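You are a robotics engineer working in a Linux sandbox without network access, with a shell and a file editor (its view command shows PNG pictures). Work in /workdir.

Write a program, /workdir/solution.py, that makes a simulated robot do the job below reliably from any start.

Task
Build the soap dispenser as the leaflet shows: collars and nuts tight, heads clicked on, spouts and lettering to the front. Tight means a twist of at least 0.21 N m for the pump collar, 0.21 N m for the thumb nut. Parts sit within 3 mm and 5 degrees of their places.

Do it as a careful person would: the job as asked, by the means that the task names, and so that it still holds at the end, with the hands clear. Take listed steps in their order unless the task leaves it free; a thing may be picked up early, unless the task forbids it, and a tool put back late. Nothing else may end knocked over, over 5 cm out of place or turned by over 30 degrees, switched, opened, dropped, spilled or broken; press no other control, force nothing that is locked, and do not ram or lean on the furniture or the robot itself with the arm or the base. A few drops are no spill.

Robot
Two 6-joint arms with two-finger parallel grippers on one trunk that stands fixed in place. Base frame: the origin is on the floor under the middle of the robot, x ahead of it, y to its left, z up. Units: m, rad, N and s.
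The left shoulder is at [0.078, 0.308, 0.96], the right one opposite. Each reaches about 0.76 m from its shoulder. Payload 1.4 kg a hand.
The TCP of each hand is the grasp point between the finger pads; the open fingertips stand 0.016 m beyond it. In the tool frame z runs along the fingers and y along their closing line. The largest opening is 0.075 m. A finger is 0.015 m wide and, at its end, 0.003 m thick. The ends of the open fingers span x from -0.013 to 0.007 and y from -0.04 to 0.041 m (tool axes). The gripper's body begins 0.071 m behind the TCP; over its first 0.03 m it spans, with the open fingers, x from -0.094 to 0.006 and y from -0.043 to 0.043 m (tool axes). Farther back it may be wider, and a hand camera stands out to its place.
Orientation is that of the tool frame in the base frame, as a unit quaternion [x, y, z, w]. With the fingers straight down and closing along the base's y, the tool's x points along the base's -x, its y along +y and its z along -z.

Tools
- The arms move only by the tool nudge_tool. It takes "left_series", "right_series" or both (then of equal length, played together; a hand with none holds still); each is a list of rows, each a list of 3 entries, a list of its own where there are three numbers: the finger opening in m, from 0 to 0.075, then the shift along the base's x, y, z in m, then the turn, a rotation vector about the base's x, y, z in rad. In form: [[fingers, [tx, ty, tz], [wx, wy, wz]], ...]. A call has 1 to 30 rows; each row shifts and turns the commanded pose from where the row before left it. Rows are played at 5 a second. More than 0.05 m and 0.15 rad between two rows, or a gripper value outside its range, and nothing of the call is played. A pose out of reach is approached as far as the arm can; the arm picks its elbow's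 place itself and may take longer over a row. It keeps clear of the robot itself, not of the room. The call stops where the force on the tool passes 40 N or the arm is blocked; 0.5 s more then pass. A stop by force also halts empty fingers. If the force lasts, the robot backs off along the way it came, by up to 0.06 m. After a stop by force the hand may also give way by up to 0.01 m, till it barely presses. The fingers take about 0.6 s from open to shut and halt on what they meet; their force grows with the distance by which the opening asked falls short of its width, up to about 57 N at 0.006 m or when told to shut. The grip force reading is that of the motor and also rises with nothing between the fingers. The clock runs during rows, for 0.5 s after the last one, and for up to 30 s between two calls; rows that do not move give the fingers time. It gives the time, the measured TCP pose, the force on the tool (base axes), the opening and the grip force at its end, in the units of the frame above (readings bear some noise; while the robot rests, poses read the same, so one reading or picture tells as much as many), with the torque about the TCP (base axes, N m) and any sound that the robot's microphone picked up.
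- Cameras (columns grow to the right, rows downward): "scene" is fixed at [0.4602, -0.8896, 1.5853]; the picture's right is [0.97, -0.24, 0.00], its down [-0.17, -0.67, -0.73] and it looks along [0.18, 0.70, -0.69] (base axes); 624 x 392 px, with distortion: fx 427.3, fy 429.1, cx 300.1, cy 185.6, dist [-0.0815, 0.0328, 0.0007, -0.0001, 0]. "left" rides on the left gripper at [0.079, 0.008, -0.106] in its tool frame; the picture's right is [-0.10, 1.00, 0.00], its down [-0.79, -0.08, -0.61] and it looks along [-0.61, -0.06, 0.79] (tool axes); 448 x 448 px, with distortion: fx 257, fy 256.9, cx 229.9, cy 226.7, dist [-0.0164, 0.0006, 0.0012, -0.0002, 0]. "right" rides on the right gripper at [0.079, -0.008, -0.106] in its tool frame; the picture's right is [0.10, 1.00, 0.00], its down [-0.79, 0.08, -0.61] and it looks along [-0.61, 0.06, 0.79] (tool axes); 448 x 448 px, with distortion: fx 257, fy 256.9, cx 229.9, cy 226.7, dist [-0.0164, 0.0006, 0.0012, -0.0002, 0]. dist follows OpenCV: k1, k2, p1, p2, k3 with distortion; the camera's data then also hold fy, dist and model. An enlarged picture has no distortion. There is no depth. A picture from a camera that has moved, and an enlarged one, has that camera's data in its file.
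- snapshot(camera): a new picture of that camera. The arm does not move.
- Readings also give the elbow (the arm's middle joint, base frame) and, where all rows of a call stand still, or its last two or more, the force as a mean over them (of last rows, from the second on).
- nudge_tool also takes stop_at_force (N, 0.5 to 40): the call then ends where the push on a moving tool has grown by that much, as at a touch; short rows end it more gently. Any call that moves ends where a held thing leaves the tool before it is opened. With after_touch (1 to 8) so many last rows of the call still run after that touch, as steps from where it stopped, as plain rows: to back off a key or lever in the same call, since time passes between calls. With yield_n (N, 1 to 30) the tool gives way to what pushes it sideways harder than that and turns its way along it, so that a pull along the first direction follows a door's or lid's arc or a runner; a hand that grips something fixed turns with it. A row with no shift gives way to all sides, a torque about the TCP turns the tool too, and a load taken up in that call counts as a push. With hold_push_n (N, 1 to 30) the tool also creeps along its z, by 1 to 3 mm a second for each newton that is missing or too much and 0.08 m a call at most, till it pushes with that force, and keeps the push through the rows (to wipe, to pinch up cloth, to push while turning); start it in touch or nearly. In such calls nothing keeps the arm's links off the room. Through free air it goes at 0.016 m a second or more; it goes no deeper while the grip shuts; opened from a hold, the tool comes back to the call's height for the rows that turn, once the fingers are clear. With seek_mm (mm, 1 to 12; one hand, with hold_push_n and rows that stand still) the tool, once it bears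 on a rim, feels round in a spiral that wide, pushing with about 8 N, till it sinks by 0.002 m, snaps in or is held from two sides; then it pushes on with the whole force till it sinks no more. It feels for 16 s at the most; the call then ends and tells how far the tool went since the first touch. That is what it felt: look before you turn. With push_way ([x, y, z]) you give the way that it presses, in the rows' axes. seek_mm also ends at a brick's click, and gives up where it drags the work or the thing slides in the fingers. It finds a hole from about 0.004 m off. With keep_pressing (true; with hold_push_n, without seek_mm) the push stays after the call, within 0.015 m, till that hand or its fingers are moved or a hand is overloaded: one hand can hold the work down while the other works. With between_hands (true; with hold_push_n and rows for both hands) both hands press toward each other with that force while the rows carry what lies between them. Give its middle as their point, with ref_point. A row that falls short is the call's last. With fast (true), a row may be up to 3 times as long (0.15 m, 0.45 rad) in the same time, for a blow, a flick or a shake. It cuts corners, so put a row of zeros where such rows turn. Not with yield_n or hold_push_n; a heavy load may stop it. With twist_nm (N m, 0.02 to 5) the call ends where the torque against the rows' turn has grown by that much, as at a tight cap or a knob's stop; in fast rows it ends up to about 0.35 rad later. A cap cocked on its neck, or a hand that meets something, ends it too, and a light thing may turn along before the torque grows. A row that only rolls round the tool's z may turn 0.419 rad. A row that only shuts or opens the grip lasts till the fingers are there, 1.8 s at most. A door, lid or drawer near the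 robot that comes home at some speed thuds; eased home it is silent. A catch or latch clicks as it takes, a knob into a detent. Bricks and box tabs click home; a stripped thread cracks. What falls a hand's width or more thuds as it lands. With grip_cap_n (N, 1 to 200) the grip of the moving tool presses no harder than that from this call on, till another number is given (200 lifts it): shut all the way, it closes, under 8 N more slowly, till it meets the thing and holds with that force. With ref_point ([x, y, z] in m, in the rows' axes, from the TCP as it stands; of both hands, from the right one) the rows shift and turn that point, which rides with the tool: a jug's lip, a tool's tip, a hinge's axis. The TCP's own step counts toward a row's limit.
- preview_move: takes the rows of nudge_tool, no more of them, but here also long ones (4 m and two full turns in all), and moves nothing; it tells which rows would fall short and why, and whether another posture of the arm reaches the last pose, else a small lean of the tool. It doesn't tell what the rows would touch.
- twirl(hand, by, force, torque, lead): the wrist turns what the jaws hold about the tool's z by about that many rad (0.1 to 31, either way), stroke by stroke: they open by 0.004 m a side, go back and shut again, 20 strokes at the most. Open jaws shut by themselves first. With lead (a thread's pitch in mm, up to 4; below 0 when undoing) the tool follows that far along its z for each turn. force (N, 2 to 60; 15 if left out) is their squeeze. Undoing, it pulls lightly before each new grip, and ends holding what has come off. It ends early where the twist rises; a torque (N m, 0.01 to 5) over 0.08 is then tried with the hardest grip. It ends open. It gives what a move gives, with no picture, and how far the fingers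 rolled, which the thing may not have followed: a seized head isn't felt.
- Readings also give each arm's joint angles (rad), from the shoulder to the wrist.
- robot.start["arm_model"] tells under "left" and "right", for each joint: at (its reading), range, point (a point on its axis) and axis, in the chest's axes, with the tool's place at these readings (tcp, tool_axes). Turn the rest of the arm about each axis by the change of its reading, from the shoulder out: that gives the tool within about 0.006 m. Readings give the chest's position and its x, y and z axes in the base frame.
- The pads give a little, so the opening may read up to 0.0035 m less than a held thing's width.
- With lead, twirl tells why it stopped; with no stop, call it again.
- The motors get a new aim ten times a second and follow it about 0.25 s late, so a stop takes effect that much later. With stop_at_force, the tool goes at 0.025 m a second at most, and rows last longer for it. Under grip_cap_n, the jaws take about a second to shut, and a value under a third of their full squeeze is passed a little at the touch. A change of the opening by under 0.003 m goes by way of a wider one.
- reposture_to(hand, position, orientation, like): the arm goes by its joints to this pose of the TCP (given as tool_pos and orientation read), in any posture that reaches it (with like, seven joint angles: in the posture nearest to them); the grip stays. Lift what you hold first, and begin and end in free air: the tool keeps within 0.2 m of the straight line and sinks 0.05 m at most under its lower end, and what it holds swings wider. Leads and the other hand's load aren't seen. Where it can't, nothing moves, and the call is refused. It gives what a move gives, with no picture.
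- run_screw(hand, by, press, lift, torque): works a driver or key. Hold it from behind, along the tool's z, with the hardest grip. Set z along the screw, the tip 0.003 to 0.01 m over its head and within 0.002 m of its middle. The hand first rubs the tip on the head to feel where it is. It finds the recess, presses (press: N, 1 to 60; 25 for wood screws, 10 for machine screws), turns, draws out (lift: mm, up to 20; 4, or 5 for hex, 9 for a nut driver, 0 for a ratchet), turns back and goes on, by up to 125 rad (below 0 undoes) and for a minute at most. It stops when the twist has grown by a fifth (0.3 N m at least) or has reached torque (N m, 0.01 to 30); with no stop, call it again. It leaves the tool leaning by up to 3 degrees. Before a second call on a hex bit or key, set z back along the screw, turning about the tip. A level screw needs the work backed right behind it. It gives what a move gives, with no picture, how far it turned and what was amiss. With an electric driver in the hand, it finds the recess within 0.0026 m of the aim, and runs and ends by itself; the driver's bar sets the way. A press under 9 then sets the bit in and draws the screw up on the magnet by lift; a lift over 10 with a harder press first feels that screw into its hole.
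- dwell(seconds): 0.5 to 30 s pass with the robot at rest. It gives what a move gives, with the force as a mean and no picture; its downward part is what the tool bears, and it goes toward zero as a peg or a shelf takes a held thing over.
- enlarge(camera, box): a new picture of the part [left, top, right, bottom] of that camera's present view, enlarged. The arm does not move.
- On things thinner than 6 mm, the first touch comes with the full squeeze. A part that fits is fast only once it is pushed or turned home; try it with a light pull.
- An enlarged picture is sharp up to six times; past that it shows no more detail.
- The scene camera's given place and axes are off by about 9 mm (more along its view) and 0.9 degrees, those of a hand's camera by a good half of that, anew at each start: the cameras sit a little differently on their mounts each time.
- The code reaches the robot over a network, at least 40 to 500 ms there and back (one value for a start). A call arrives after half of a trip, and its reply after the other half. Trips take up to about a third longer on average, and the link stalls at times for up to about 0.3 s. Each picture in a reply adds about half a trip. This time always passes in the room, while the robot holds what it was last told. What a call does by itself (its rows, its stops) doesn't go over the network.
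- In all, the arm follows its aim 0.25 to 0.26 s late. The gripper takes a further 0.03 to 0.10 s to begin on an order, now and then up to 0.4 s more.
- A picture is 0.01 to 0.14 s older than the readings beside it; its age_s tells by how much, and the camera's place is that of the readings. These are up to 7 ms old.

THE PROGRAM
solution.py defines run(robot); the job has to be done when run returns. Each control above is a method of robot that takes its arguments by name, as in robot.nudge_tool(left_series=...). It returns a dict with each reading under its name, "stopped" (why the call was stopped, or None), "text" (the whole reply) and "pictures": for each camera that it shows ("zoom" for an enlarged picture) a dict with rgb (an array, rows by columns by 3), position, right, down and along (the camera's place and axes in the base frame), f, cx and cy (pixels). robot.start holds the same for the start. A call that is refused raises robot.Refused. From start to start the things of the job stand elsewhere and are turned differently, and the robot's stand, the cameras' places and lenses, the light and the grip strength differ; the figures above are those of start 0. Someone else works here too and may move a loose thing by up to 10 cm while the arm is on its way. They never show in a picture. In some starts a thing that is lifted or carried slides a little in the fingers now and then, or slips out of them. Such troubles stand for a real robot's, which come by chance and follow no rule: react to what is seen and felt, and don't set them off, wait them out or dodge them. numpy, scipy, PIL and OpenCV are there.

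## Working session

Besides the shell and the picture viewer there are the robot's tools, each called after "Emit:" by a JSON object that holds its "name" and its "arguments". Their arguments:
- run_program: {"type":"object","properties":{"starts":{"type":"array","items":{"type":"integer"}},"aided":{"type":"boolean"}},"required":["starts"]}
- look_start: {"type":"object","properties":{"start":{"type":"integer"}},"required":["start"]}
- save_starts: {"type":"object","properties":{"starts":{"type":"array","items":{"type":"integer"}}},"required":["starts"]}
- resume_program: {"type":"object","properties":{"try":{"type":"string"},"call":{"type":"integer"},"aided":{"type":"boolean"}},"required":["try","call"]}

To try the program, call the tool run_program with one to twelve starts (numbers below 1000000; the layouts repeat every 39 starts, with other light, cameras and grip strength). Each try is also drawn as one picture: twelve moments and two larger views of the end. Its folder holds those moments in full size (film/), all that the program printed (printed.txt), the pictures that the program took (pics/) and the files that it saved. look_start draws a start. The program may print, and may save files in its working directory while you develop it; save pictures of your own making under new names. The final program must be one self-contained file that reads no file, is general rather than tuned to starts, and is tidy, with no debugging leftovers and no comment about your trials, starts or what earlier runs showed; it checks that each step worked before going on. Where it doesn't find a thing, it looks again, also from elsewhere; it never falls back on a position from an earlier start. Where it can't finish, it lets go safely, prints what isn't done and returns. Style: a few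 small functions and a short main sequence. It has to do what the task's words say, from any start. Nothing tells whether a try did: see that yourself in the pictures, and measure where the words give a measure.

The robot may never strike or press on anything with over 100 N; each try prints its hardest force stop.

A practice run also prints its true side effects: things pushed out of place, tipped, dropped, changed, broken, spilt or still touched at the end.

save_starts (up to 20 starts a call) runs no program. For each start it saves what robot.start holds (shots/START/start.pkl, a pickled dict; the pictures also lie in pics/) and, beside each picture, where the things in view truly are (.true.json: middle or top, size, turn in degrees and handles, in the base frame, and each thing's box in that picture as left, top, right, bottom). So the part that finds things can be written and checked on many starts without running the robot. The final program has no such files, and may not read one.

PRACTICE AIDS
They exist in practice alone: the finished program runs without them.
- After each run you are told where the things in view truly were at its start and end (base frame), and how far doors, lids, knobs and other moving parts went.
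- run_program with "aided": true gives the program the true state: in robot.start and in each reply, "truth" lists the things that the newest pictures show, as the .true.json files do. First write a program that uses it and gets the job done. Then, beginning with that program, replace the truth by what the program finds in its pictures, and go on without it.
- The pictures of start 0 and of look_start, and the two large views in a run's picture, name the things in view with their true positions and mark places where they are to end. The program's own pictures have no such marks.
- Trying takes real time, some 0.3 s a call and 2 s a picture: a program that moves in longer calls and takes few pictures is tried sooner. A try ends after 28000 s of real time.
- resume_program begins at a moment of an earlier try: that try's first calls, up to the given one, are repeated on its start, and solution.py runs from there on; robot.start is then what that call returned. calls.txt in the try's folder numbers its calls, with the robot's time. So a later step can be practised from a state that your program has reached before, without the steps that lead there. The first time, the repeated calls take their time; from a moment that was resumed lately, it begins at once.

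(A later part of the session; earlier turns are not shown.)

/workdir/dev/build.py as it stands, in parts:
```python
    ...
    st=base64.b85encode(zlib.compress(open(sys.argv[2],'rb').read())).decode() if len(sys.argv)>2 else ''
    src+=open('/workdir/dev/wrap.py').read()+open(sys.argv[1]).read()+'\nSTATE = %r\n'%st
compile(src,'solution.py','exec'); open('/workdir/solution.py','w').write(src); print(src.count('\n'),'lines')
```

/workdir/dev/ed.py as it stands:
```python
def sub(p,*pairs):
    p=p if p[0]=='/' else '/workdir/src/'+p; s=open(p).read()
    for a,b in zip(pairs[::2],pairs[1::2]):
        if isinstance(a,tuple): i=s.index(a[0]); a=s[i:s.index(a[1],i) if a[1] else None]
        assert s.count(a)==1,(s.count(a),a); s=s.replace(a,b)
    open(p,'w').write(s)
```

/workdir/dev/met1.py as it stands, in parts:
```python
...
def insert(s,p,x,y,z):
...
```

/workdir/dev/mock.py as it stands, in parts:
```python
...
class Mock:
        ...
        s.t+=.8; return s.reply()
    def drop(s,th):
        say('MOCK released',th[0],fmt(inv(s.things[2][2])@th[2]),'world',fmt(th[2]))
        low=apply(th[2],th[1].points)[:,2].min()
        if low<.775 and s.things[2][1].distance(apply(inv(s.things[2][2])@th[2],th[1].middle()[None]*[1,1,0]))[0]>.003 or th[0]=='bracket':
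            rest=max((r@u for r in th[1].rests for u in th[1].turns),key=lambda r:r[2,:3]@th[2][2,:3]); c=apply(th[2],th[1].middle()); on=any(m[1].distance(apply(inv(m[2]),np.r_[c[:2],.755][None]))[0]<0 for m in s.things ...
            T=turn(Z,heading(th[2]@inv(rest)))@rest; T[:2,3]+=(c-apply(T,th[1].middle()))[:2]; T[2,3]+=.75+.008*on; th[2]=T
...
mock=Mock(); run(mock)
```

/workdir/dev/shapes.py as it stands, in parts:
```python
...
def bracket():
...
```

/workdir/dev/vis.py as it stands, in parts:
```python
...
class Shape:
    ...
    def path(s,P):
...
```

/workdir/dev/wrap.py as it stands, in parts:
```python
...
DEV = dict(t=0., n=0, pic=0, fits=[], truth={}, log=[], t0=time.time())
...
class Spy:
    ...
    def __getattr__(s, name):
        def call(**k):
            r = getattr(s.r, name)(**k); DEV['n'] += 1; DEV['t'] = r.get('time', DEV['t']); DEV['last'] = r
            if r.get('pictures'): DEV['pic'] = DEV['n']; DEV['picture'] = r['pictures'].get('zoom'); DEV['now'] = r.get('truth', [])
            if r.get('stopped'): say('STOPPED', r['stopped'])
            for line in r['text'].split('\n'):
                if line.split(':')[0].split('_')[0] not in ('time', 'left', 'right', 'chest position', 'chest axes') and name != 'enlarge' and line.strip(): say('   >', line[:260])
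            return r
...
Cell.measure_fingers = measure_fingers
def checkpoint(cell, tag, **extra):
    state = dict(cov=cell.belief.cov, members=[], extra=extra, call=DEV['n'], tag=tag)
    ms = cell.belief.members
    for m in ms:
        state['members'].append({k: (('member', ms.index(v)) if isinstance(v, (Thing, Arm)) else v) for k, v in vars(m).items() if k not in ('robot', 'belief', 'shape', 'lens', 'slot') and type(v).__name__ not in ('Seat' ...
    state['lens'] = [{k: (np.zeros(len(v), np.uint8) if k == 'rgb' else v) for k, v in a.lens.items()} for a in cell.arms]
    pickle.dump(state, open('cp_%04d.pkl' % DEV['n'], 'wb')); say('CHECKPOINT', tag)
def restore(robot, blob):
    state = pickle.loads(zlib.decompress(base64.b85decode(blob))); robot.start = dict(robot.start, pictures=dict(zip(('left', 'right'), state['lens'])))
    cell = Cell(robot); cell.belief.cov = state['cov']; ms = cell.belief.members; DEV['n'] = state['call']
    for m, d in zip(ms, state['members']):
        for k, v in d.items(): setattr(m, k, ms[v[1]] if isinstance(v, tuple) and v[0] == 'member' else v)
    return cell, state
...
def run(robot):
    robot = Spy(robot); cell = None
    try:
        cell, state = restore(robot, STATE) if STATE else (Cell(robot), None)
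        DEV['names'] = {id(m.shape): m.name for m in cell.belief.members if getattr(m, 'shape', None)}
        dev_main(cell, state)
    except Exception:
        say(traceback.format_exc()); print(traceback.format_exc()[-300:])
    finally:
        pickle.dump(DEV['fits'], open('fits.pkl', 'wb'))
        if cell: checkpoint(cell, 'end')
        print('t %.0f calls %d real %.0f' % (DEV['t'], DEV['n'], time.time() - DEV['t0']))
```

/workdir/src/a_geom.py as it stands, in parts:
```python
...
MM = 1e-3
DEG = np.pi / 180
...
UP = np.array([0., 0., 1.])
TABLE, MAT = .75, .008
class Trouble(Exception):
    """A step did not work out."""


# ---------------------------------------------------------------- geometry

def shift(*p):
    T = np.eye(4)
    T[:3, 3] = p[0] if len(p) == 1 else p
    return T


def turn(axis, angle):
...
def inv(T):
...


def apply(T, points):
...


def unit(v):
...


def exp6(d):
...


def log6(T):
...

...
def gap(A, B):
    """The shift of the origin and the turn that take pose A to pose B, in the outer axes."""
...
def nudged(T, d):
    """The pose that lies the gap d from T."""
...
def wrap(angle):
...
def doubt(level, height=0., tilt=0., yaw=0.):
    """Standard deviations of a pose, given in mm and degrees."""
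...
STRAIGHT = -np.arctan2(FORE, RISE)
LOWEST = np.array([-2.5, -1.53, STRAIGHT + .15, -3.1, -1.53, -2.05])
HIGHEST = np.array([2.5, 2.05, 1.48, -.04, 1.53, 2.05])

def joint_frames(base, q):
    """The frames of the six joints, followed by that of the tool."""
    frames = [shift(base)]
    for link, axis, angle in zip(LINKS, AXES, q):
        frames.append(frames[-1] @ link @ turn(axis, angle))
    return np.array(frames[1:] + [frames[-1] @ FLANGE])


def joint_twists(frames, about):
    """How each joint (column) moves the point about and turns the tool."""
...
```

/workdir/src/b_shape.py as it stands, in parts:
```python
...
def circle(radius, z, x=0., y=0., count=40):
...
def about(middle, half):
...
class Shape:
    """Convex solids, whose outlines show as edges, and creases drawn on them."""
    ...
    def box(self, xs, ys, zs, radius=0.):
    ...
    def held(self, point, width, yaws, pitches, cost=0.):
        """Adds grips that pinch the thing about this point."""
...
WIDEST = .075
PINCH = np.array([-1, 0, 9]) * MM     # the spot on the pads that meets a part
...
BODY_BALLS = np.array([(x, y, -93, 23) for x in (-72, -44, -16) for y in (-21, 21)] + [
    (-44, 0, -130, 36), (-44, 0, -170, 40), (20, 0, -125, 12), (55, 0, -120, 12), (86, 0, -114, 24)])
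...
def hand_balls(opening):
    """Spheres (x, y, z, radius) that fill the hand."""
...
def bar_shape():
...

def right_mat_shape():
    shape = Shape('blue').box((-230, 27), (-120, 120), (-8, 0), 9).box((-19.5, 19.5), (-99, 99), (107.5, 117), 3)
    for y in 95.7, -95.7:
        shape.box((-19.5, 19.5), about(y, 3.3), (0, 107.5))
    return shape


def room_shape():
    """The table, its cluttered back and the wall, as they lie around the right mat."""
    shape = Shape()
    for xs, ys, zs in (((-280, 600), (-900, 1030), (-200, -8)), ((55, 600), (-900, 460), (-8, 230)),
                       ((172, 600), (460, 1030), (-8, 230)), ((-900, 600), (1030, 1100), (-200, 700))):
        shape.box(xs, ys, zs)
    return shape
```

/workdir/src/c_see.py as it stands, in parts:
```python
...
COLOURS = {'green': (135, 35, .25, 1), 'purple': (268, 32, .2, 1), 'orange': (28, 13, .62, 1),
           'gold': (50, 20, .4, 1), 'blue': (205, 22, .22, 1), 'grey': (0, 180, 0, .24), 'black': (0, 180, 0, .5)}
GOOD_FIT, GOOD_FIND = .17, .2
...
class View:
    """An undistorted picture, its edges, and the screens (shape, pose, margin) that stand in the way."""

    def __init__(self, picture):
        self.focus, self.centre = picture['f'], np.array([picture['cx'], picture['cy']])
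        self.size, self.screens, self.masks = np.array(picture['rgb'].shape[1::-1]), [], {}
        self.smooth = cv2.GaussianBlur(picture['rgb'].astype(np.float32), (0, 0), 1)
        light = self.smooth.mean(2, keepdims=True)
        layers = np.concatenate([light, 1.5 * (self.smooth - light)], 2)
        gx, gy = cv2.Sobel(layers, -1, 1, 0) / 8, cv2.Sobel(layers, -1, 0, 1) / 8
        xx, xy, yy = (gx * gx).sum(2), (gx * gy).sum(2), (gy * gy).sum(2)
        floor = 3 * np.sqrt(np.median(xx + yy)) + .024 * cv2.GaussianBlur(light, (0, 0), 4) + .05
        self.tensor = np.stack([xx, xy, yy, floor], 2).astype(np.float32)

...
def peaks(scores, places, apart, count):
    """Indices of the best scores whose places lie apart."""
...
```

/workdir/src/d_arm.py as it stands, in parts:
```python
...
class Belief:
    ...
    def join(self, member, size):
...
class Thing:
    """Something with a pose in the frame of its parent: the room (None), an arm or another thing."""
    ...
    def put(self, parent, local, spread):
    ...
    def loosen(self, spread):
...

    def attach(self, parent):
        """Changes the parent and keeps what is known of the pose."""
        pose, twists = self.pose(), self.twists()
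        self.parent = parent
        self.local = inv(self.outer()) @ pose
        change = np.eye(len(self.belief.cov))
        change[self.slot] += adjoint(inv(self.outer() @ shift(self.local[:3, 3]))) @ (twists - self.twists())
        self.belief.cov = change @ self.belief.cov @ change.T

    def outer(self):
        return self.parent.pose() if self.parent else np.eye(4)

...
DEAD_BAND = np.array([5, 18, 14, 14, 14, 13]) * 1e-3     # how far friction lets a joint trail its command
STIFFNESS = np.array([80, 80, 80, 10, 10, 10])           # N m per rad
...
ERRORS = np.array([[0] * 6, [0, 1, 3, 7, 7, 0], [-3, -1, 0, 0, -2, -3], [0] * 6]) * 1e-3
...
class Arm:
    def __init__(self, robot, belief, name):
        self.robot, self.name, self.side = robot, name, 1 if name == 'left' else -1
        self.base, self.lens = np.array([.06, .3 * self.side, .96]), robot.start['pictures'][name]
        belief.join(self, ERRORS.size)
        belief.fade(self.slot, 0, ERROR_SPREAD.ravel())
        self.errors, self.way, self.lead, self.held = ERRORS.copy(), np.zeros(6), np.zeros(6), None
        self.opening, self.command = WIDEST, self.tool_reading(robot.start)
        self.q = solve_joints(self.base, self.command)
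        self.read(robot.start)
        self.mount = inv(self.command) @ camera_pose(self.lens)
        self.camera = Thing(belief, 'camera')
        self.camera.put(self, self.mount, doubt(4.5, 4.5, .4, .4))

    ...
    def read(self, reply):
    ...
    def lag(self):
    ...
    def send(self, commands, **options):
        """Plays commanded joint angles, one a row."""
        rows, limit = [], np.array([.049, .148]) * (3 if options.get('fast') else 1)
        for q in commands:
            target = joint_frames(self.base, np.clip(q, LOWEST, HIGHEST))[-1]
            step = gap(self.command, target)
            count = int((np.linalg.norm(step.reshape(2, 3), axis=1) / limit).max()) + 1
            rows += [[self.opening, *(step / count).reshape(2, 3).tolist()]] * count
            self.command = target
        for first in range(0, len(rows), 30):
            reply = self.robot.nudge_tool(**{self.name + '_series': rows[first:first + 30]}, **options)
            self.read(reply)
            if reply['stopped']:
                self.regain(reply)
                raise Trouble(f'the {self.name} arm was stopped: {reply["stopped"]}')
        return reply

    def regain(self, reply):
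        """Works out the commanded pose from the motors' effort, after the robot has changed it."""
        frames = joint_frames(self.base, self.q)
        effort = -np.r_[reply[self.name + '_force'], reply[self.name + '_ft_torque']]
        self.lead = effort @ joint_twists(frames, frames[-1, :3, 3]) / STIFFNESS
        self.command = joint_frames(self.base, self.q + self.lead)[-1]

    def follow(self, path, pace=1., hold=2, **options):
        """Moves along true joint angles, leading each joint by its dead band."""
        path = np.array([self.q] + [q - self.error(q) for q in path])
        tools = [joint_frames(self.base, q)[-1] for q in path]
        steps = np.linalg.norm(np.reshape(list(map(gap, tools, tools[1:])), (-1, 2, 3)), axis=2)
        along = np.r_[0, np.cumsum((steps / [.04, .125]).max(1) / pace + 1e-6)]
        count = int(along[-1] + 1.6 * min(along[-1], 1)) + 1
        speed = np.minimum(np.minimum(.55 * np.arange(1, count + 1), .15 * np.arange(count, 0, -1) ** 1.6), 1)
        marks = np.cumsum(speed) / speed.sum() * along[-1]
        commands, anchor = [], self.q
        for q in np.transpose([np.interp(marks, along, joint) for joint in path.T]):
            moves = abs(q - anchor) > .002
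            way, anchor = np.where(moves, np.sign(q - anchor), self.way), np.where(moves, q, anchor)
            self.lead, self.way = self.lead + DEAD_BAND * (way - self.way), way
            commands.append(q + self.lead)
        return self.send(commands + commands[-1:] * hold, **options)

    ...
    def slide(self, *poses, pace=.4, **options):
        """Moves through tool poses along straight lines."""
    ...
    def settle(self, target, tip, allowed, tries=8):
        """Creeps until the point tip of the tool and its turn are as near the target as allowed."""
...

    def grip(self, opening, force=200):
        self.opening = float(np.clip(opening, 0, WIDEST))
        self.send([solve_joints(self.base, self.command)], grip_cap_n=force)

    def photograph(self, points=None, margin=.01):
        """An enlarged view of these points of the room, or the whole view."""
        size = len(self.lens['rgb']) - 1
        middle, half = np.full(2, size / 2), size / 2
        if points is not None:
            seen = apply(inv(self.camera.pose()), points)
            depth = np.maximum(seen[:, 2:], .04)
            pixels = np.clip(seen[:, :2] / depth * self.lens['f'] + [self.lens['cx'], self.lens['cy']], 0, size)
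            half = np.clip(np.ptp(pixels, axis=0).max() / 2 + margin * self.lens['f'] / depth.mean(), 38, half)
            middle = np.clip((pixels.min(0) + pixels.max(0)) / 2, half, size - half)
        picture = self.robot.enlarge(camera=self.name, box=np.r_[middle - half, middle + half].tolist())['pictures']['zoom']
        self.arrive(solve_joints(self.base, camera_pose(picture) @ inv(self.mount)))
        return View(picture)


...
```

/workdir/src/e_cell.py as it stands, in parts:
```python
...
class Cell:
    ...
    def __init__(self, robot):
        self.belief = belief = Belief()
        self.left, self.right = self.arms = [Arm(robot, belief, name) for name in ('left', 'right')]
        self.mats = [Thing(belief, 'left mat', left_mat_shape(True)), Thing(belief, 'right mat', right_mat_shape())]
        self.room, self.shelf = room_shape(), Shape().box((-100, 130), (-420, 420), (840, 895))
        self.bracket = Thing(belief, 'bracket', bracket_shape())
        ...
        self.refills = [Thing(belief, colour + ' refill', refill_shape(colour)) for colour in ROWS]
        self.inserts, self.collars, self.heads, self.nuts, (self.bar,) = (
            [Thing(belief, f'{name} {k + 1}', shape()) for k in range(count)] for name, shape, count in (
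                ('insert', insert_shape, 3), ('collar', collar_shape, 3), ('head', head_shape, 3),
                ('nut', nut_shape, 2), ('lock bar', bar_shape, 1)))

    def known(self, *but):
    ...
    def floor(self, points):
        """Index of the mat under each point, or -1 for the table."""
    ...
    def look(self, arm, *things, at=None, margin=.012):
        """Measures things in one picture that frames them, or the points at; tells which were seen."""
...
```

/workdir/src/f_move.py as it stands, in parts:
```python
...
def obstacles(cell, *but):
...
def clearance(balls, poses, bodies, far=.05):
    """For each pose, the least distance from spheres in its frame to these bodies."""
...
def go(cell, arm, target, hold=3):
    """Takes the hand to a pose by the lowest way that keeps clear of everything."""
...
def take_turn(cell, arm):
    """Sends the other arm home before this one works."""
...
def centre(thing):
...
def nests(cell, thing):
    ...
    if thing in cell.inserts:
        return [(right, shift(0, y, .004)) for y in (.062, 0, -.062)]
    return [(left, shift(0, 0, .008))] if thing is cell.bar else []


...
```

View /workdir/dev/v.png

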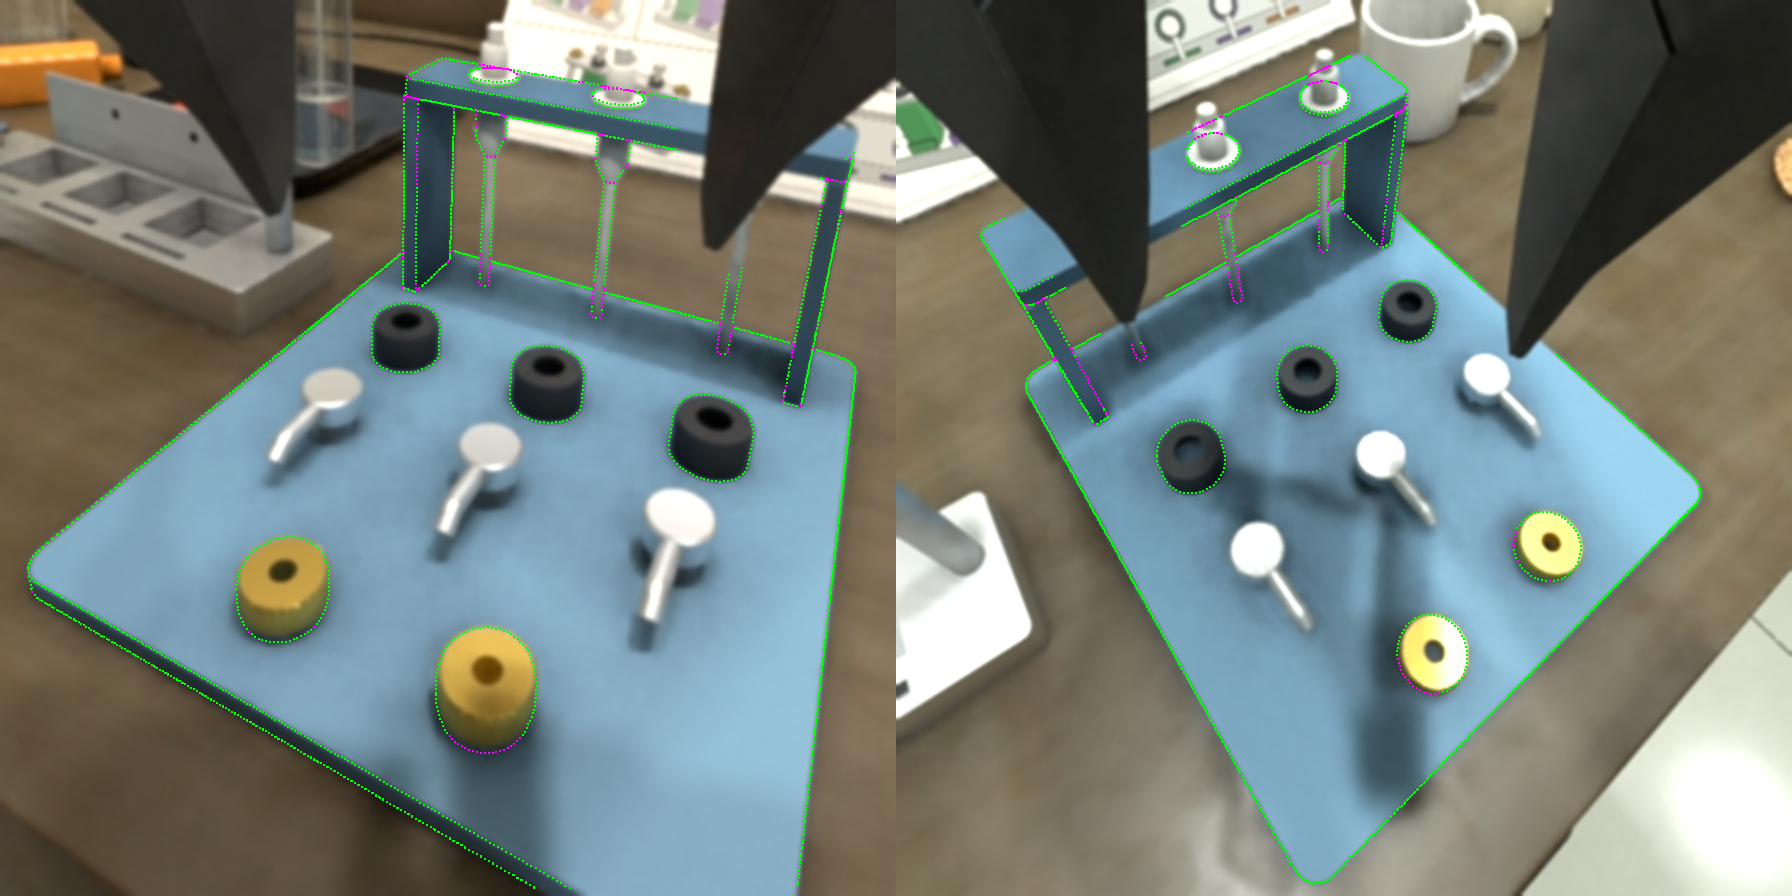

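```bash
cd /workdir && cat > /tmp/e.py <<'EOF'
import sys; sys.path.insert(0,'/workdir/dev')
from ed import sub
sub('a_geom.py',("LOWEST = ","\n\ndef joint_frames"),
'''LOWEST = np.array([-2.5, -.7, STRAIGHT + .15, -3.07, -1.5, -2.02])
HIGHEST = np.array([2.5, 2.02, 1.45, -.07, 1.5, 2.02])
''')
sub('b_shape.py',("def right_mat_shape():","def room_shape"),
'''def right_mat_shape():
    shape = Shape('blue').box((-230, 29.7), (-120, 120), (-7.3, 0), 10).box((-20, 20), (-100, 100), (106.8, 116.2), 4)
    for y in 96.2, -96.2:
        shape.box((-19.3, 19.3), about(y, 3.8), (0, 106.8))
    return shape


''')
sub('c_see.py',"def __init__(self, picture):","def __init__(self, picture, balance=1):",
"cv2.GaussianBlur(picture['rgb'].astype(np.float32), (0, 0), 1)","cv2.GaussianBlur((picture['rgb'] * balance).astype(np.float32), (0, 0), 1)",
"'blue': (205, 22, .22, 1)","'blue': (208, 22, .22, 1)")
sub('d_arm.py',("    def attach(self, parent):","    def outer"),"",
"        belief.join(self, ERRORS.size)\n","""        gripper_grey = self.lens['rgb'][370:440, 160:300].mean((0, 1))
        self.balance = gripper_grey.mean() / gripper_grey
        belief.join(self, ERRORS.size)
""",
"return View(picture)","return View(picture, self.balance)",
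"""            if reply['stopped']:
                self.regain(reply)
                raise Trouble(f'the {self.name} arm was stopped: {reply["stopped"]}')
""","""            if reply['stopped'] or 'out of reach' in reply['text']:
                self.regain()
                raise Trouble(f'the {self.name} arm was stopped: {reply["stopped"] or "out of reach"}')
""",
("    def regain(self, reply):","    def follow"),
'''    def effort(self, reply):
        """How far the commanded joint angles lead the real ones, going by the motors' torque."""
        frames = joint_frames(self.base, self.q)
        wrench = np.r_[reply[self.name + '_force'], reply[self.name + '_ft_torque']]
        return -wrench @ joint_twists(frames, frames[-1, :3, 3]) / STIFFNESS

    def regain(self):
        """Works out the commanded pose after the robot has changed it."""
        reply = self.robot.dwell(seconds=1.5)
        self.read(reply)
        self.lead = self.effort(reply)
        self.command = joint_frames(self.base, self.q + self.lead)[-1]

''',
"    def grip(self, opening, force=200):",
'''    def press(self, force, point):
        """Bears on what the hand touches with a force that acts at a point of the room; no force eases off."""
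        torques = force @ joint_twists(self.frames(), point)[:3]
        start, lead = self.lag(), torques / STIFFNESS + DEAD_BAND * np.tanh(torques / STIFFNESS / DEAD_BAND)
        self.send(self.q + np.linspace(start, lead, 4)[[1, 2, 3, 3]])
        self.lead = DEAD_BAND * self.way

    def grip(self, opening, force=200):''')
sub('e_cell.py',"""                ('nut', nut_shape, 2), ('lock bar', bar_shape, 1)))""","""                ('nut', nut_shape, 2)))
        self.bar = Thing(belief, 'lock bar', bar_shape())""","self.nuts, (self.bar,) = (","self.nuts = (")
sub('f_move.py',"shift(0, y, .004)","shift(0, y, .0035)")
sub('/workdir/dev/wrap.py',"(np.zeros(len(v), np.uint8) if k == 'rgb' else v)","(None if k == 'rgb' else v)",
"pictures=dict(zip(('left', 'right'), state['lens'])))","pictures={n: dict(l, rgb=np.ones((448, 448, 3))) for n, l in zip(('left', 'right'), state['lens'])})",
"and name != 'enlarge' and line.strip()","and name != 'enlarge' and line.strip() and 'joints allow' not in line",
"def checkpoint(cell","""_send = Arm.send
def send(s, *a, **k):
    r = _send(s, *a, **k); DEV.setdefault('moves', []).append(dict(n=DEV['n'], arm=s.name, q=s.q, lag=s.lag(), effort=s.effort(r), lead=s.lead, way=s.way, width=s.width, squeeze=s.squeeze, force=r[s.name + '_force'], torque=r[s.name + '_ft_torque'], held=s.held and s.held.name)); return r
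Arm.send = send
def checkpoint(cell""",
"        if cell: checkpoint","        pickle.dump(DEV.get('moves'), open('moves.pkl', 'wb'))\n        if cell: checkpoint")
sub('/workdir/dev/mock.py',"    def drop(s,th):","    def dwell(s,seconds): s.t+=seconds; return s.reply()\n    def drop(s,th):")
EOF
python3 /tmp/e.py
cat > src/g_plan.py <<'EOF'


# ---------------------------------------------------------------- choosing grips and stopovers

def pitch_of(tools):
    return np.arctan2(-tools[..., Z, X], -tools[..., Z, Z])


def backed_off(tools, distance):
    """Tool poses drawn back and up from what the open fingers are around."""
    out = tools.copy()
    out[..., :3, 3] += distance * unit(UP - tools[..., :3, Z])
    return out


def pose_costs(arm, tools, *also):
    """How awkward tool poses are for an arm that must also reach some others; infinite if it cannot."""
    slack = np.min([arm.slack(poses) for poses in (tools, *also)], 0)
    tilt = ((pitch_of(tools) - 20 * DEG) / (35 * DEG)) ** 2 + (tools[..., Z, Y] / .4) ** 2
    return np.where(slack > .03, (.12 / (abs(slack) + .03)) ** 2 + tilt, np.inf)


def crowding(tools, opening, bodies):
    """A cost for how near the open hand comes to these bodies; infinite if it touches them."""
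    room = np.array([clearance(hand_balls(opening), tools, [body], .01) for body in bodies])
    return np.where(room.min(0) > 0, ((1 - room / .01) ** 2).sum(0), np.inf)


def grip_costs(cell, thing, poses, rise):
    """The cost of holding a thing in each of these poses (rows) with each arm and grip (columns)."""
    tools, widths, extras = map(np.array, zip(*thing.shape.grips))
    tools, bodies = poses[:, None] @ tools, obstacles(cell, thing)
    costs = np.stack([pose_costs(arm, tools, shift(rise * UP) @ tools, backed_off(tools, .06)) for arm in cell.arms], 1)
    lowest = (tools[..., Z, :3] @ BODY_BALLS[:, :3].T - BODY_BALLS[:, 3]).min(-1) * MM + tools[..., Z, 3]
    costs += np.where(lowest > TABLE, extras, np.inf)[:, None]
    for width in np.unique(widths):
        rows, columns = np.nonzero(np.isfinite(costs).any(1) & (widths == width))
        costs[rows, :, columns] += crowding(tools[rows, columns], width + .012, bodies)[:, None]
    return costs.reshape(len(poses), -1)


def free_places(cell, thing, least_y=-1, count=5):
    """Poses in which a thing could rest on open, level ground, all ways round."""
    grid = np.array(list(itertools.product(np.arange(-.2, .12, .02), np.arange(.1, .98, .02), [0])))
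    places = apply(cell.mats[1].pose(), grid[grid[:, Y] > least_y])
    reach = np.ptp(thing.shape.points, axis=0).max() / 2
    floors = np.array([cell.floor(places + step) for step in circle(reach, 0, count=8)])
    places[:, Z] = TABLE + MAT * (floors[0] >= 0)
    spots = np.array([shift(place + .024 * UP) for place in places])
    bodies = [body for body in obstacles(cell, thing) if body[0] is not cell.room]
    room = clearance(np.array([[0, 0, .1, 0]]), spots, [(cell.room, cell.mats[1].pose())], .12)
    for shape, pose in bodies:
        points = apply(pose, shape.cloud)
        points = points[points[:, Z] > TABLE + MAT + .003]
        if len(points):
            room = np.minimum(room, np.linalg.norm(places[:, None, :2] - points[:, :2], axis=2).min(1))
    far = np.min([np.linalg.norm((places - arm.base)[:, :2], axis=1) for arm in cell.arms], 0)
    scores = np.where((np.ptp(floors, axis=0) == 0) & (room > reach + .012), 1 + room - 2 * (far - .38) ** 2, -1)
    return np.array([shift(places[k]) @ turn(Z, yaw) @ rest for k in peaks(scores, places, .07, count)
                     for yaw in np.arange(0, 360, 20) * DEG for rest in thing.shape.rests]).reshape(-1, 4, 4)


def plan_move(cell, thing, goals, rise):
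    """The arm and grip for the first move towards one of the goal poses, where it ends, and whether that is the goal."""
    start = grip_costs(cell, thing, thing.pose()[None], lift_out(thing))[0]
    ends, onward = goals, grip_costs(cell, thing, goals, rise)
    if (start + onward).min() > 6 and len(stops := free_places(cell, thing)):
        ends, resting = np.r_[goals, stops], grip_costs(cell, thing, stops, .02)
        for _ in range(3):
            onward = np.r_[onward[:len(goals)], resting + 3 + (resting + onward.min(0)).min(1)[:, None]]
    end, option = np.unravel_index((start + onward).argmin(), onward.shape)
    if not np.isfinite(start[option] + onward[end, option]):
        raise Trouble(f'no grip brings the {thing.name} to its place')
    side, grip = divmod(option, len(thing.shape.grips))
    return cell.arms[side], thing.shape.grips[grip], ends[end], end < len(goals)


def lift_out(thing):
    """How far a thing must rise straight up to come free of what it sits in."""
    if thing.parent is None:
        return .02
    inside = thing.parent.shape.points[:, Z].max() if thing.name.startswith('insert') else .011
    return max(inside - thing.local[Z, 3], 0) + .012
EOF
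cat > src/h_hand.py <<'EOF'


# ---------------------------------------------------------------- picking up and putting down

Seat = collections.namedtuple('Seat', 'parent local entry')     # a part enters its seat so far above the final pose
CLOSE = np.array([.4 * MM] * 2 + [.7 * MM] + [.7 * DEG] * 3)
IN_HAND = np.array([1.5 * MM, .4 * MM, 1.5 * MM, 1 * DEG, 2.5 * DEG, 1 * DEG])


def reach_around(cell, arm, thing, grip):
    """Brings the open fingers around a thing, looking at it on the way."""
    target = lambda: thing.pose() @ grip.tool
    above = apply(thing.pose(), thing.shape.points)[:, Z].max() - target()[Z, 3]
    take_turn(cell, arm)
    arm.opening = min(grip.width + .024, WIDEST)
    go(cell, arm, backed_off(target(), min(above + .04, .075)))
    for stage in range(2):
        thing.loosen(doubt(1.5 if stage else 3, .2, .2, 1 if stage else 3))
        if not cell.look(arm, thing)[0]:
            raise Lost(thing)
        if not stage:
            opening = next((opening for opening in grip.width + np.array([.024, .018]) if opening < WIDEST and
                            clearance(hand_balls(opening + .004), target()[None] + shift(0, 0, .004) - np.eye(4), obstacles(cell, thing)) > 0), grip.width + .012)
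            arm.opening = min(opening, WIDEST)
            arm.slide(backed_off(target(), max(above + .012, .01)), backed_off(target(), .004))
    arm.settle(target(), PINCH, 2 * CLOSE, 5)


def pick(cell, arm, thing, grip):
    rise = lift_out(thing)
    reach_around(cell, arm, thing, grip)
    off = gap(inv(grip.tool), inv(arm.pose()) @ thing.pose())
    arm.grip(0)
    if not -.005 < arm.width - grip.width < .003:
        let_go(cell, arm, grip.width)
        raise Lost(thing)
    pinched = shift(PINCH) @ exp6(log6(shift(-PINCH) @ nudged(inv(grip.tool), off) @ grip.tool @ shift(PINCH)) * [1, 0, 1, 0, 1, 0])
    thing.put(arm, pinched @ shift(-PINCH) @ inv(grip.tool), IN_HAND)
    arm.held = thing
    arm.slide(shift(0, 0, rise) @ arm.pose())
    check_hold(cell, arm)


def check_hold(cell, arm):
    """Measures how the held thing sits in the fingers, which may have changed."""
    for spread in 1, 4:
        arm.held.loosen(spread * IN_HAND * [1, .1, 1, .1, 1, .1])
        if cell.look(arm, arm.held)[0]:
            return
    raise Lost(arm.held)


def let_go(cell, arm, width, away=.06):
    arm.press(0 * UP, arm.pose()[:3, 3])
    arm.grip(width + .012)
    arm.held = None
    arm.slide(backed_off(arm.pose(), away))


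def height_over(thing, pose):
    return (inv(pose) @ thing.pose())[Z, 3]


def set_down(cell, arm, pose):
    """Stands or lays the held thing on the table."""
    thing, width = arm.held, arm.width
    target = lambda height: shift(0, 0, height) @ pose @ inv(thing.local)
    go(cell, arm, target(.025))
    check_hold(cell, arm)
    arm.settle(target(.012), PINCH, 3 * CLOSE, 3)
    arm.slide(target(-.006), pace=.15)
    arm.press(-3 * UP, centre(thing))
    landed = thing.pose()
    thing.put(None, shift(*(landed - pose)[:2, 3], 0) @ pose, doubt(4, 1, 1, 4))
    let_go(cell, arm, width + .008)
    if not cell.look(arm, thing)[0]:
        raise Lost(thing)


def watch_seat(cell, arm, thing, seat, wide=False):
    """Measures a part and the things around its seat in one picture."""
    pose = seat.parent.pose() @ seat.local
    mouth = apply(pose, seat.entry * UP)
    near = [other for other in cell.known(thing, *cell.mats)
            if other is seat.parent or other.parent not in (None, *cell.mats) and np.linalg.norm(centre(other) - mouth) < .07]
    points = np.r_[apply(thing.pose(), thing.shape.points), apply(pose, thing.shape.points)]
    at = np.r_[points, apply(cell.bracket.pose(), cell.bracket.shape.points)] if wide else points[abs(points[:, Z] - mouth[Z]) < .06]
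    cell.bracket.loosen(doubt(.5, .05, .05, .2))
    things = list(dict.fromkeys([cell.bracket] * wide + near + [thing]))
    seen = dict(zip(things, cell.look(arm, *things, at=at, margin=.02)))
    return seen[thing] and seen[seat.parent]


def enter(cell, arm, seat, depth):
    """Lines the held part up over its seat and eases it in by depth; tries around that place if it meets the rim."""
    thing = arm.held
    pose = lambda: seat.parent.pose() @ seat.local
    target = lambda height, aside=(0, 0): pose() @ shift(*aside, height) @ inv(thing.local)
    tip = lambda: thing.local[:3, 3]
    go(cell, arm, target(seat.entry + .018))
    check_hold(cell, arm)
    watch_seat(cell, arm, thing, seat, wide=True)
    for aside in np.r_[np.zeros((2, 3)), circle(1.2 * MM, 0, count=6), circle(2.4 * MM, 0, count=9)][:, :2]:
        arm.lead = DEAD_BAND * arm.way
        arm.slide(target(seat.entry + .004, aside), pace=.2)
        for _ in range(4):
            watch_seat(cell, arm, thing, seat)
            before = arm.q
            arm.settle(target(seat.entry + .002, aside), tip(), CLOSE)
            if abs(arm.q - before).max() < .006:
                break
        for height in seat.entry - depth * np.array([.3, 1]):
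            arm.settle(target(height, aside), tip(), CLOSE * [1.5, 1.5, 1, 2, 2, 2], 3)
        if height_over(thing, pose()) < seat.entry - depth / 2:
            return
    raise Trouble(f'the {thing.name} does not go into its seat')
EOF
cat >> src/a_geom.py <<'EOF'
EOF
python3 - <<'EOF'
import sys; sys.path.insert(0,'/workdir/dev')
from ed import sub
sub('a_geom.py','''    """A step did not work out."""
''','''    """A step did not work out."""


class Lost(Trouble):
    """A thing is not where it was believed to be."""

    def __init__(self, thing):
        super().__init__(f'lost sight of the {thing.name}')
        self.thing = thing
''')
EOF
```

```text
(no output)
```

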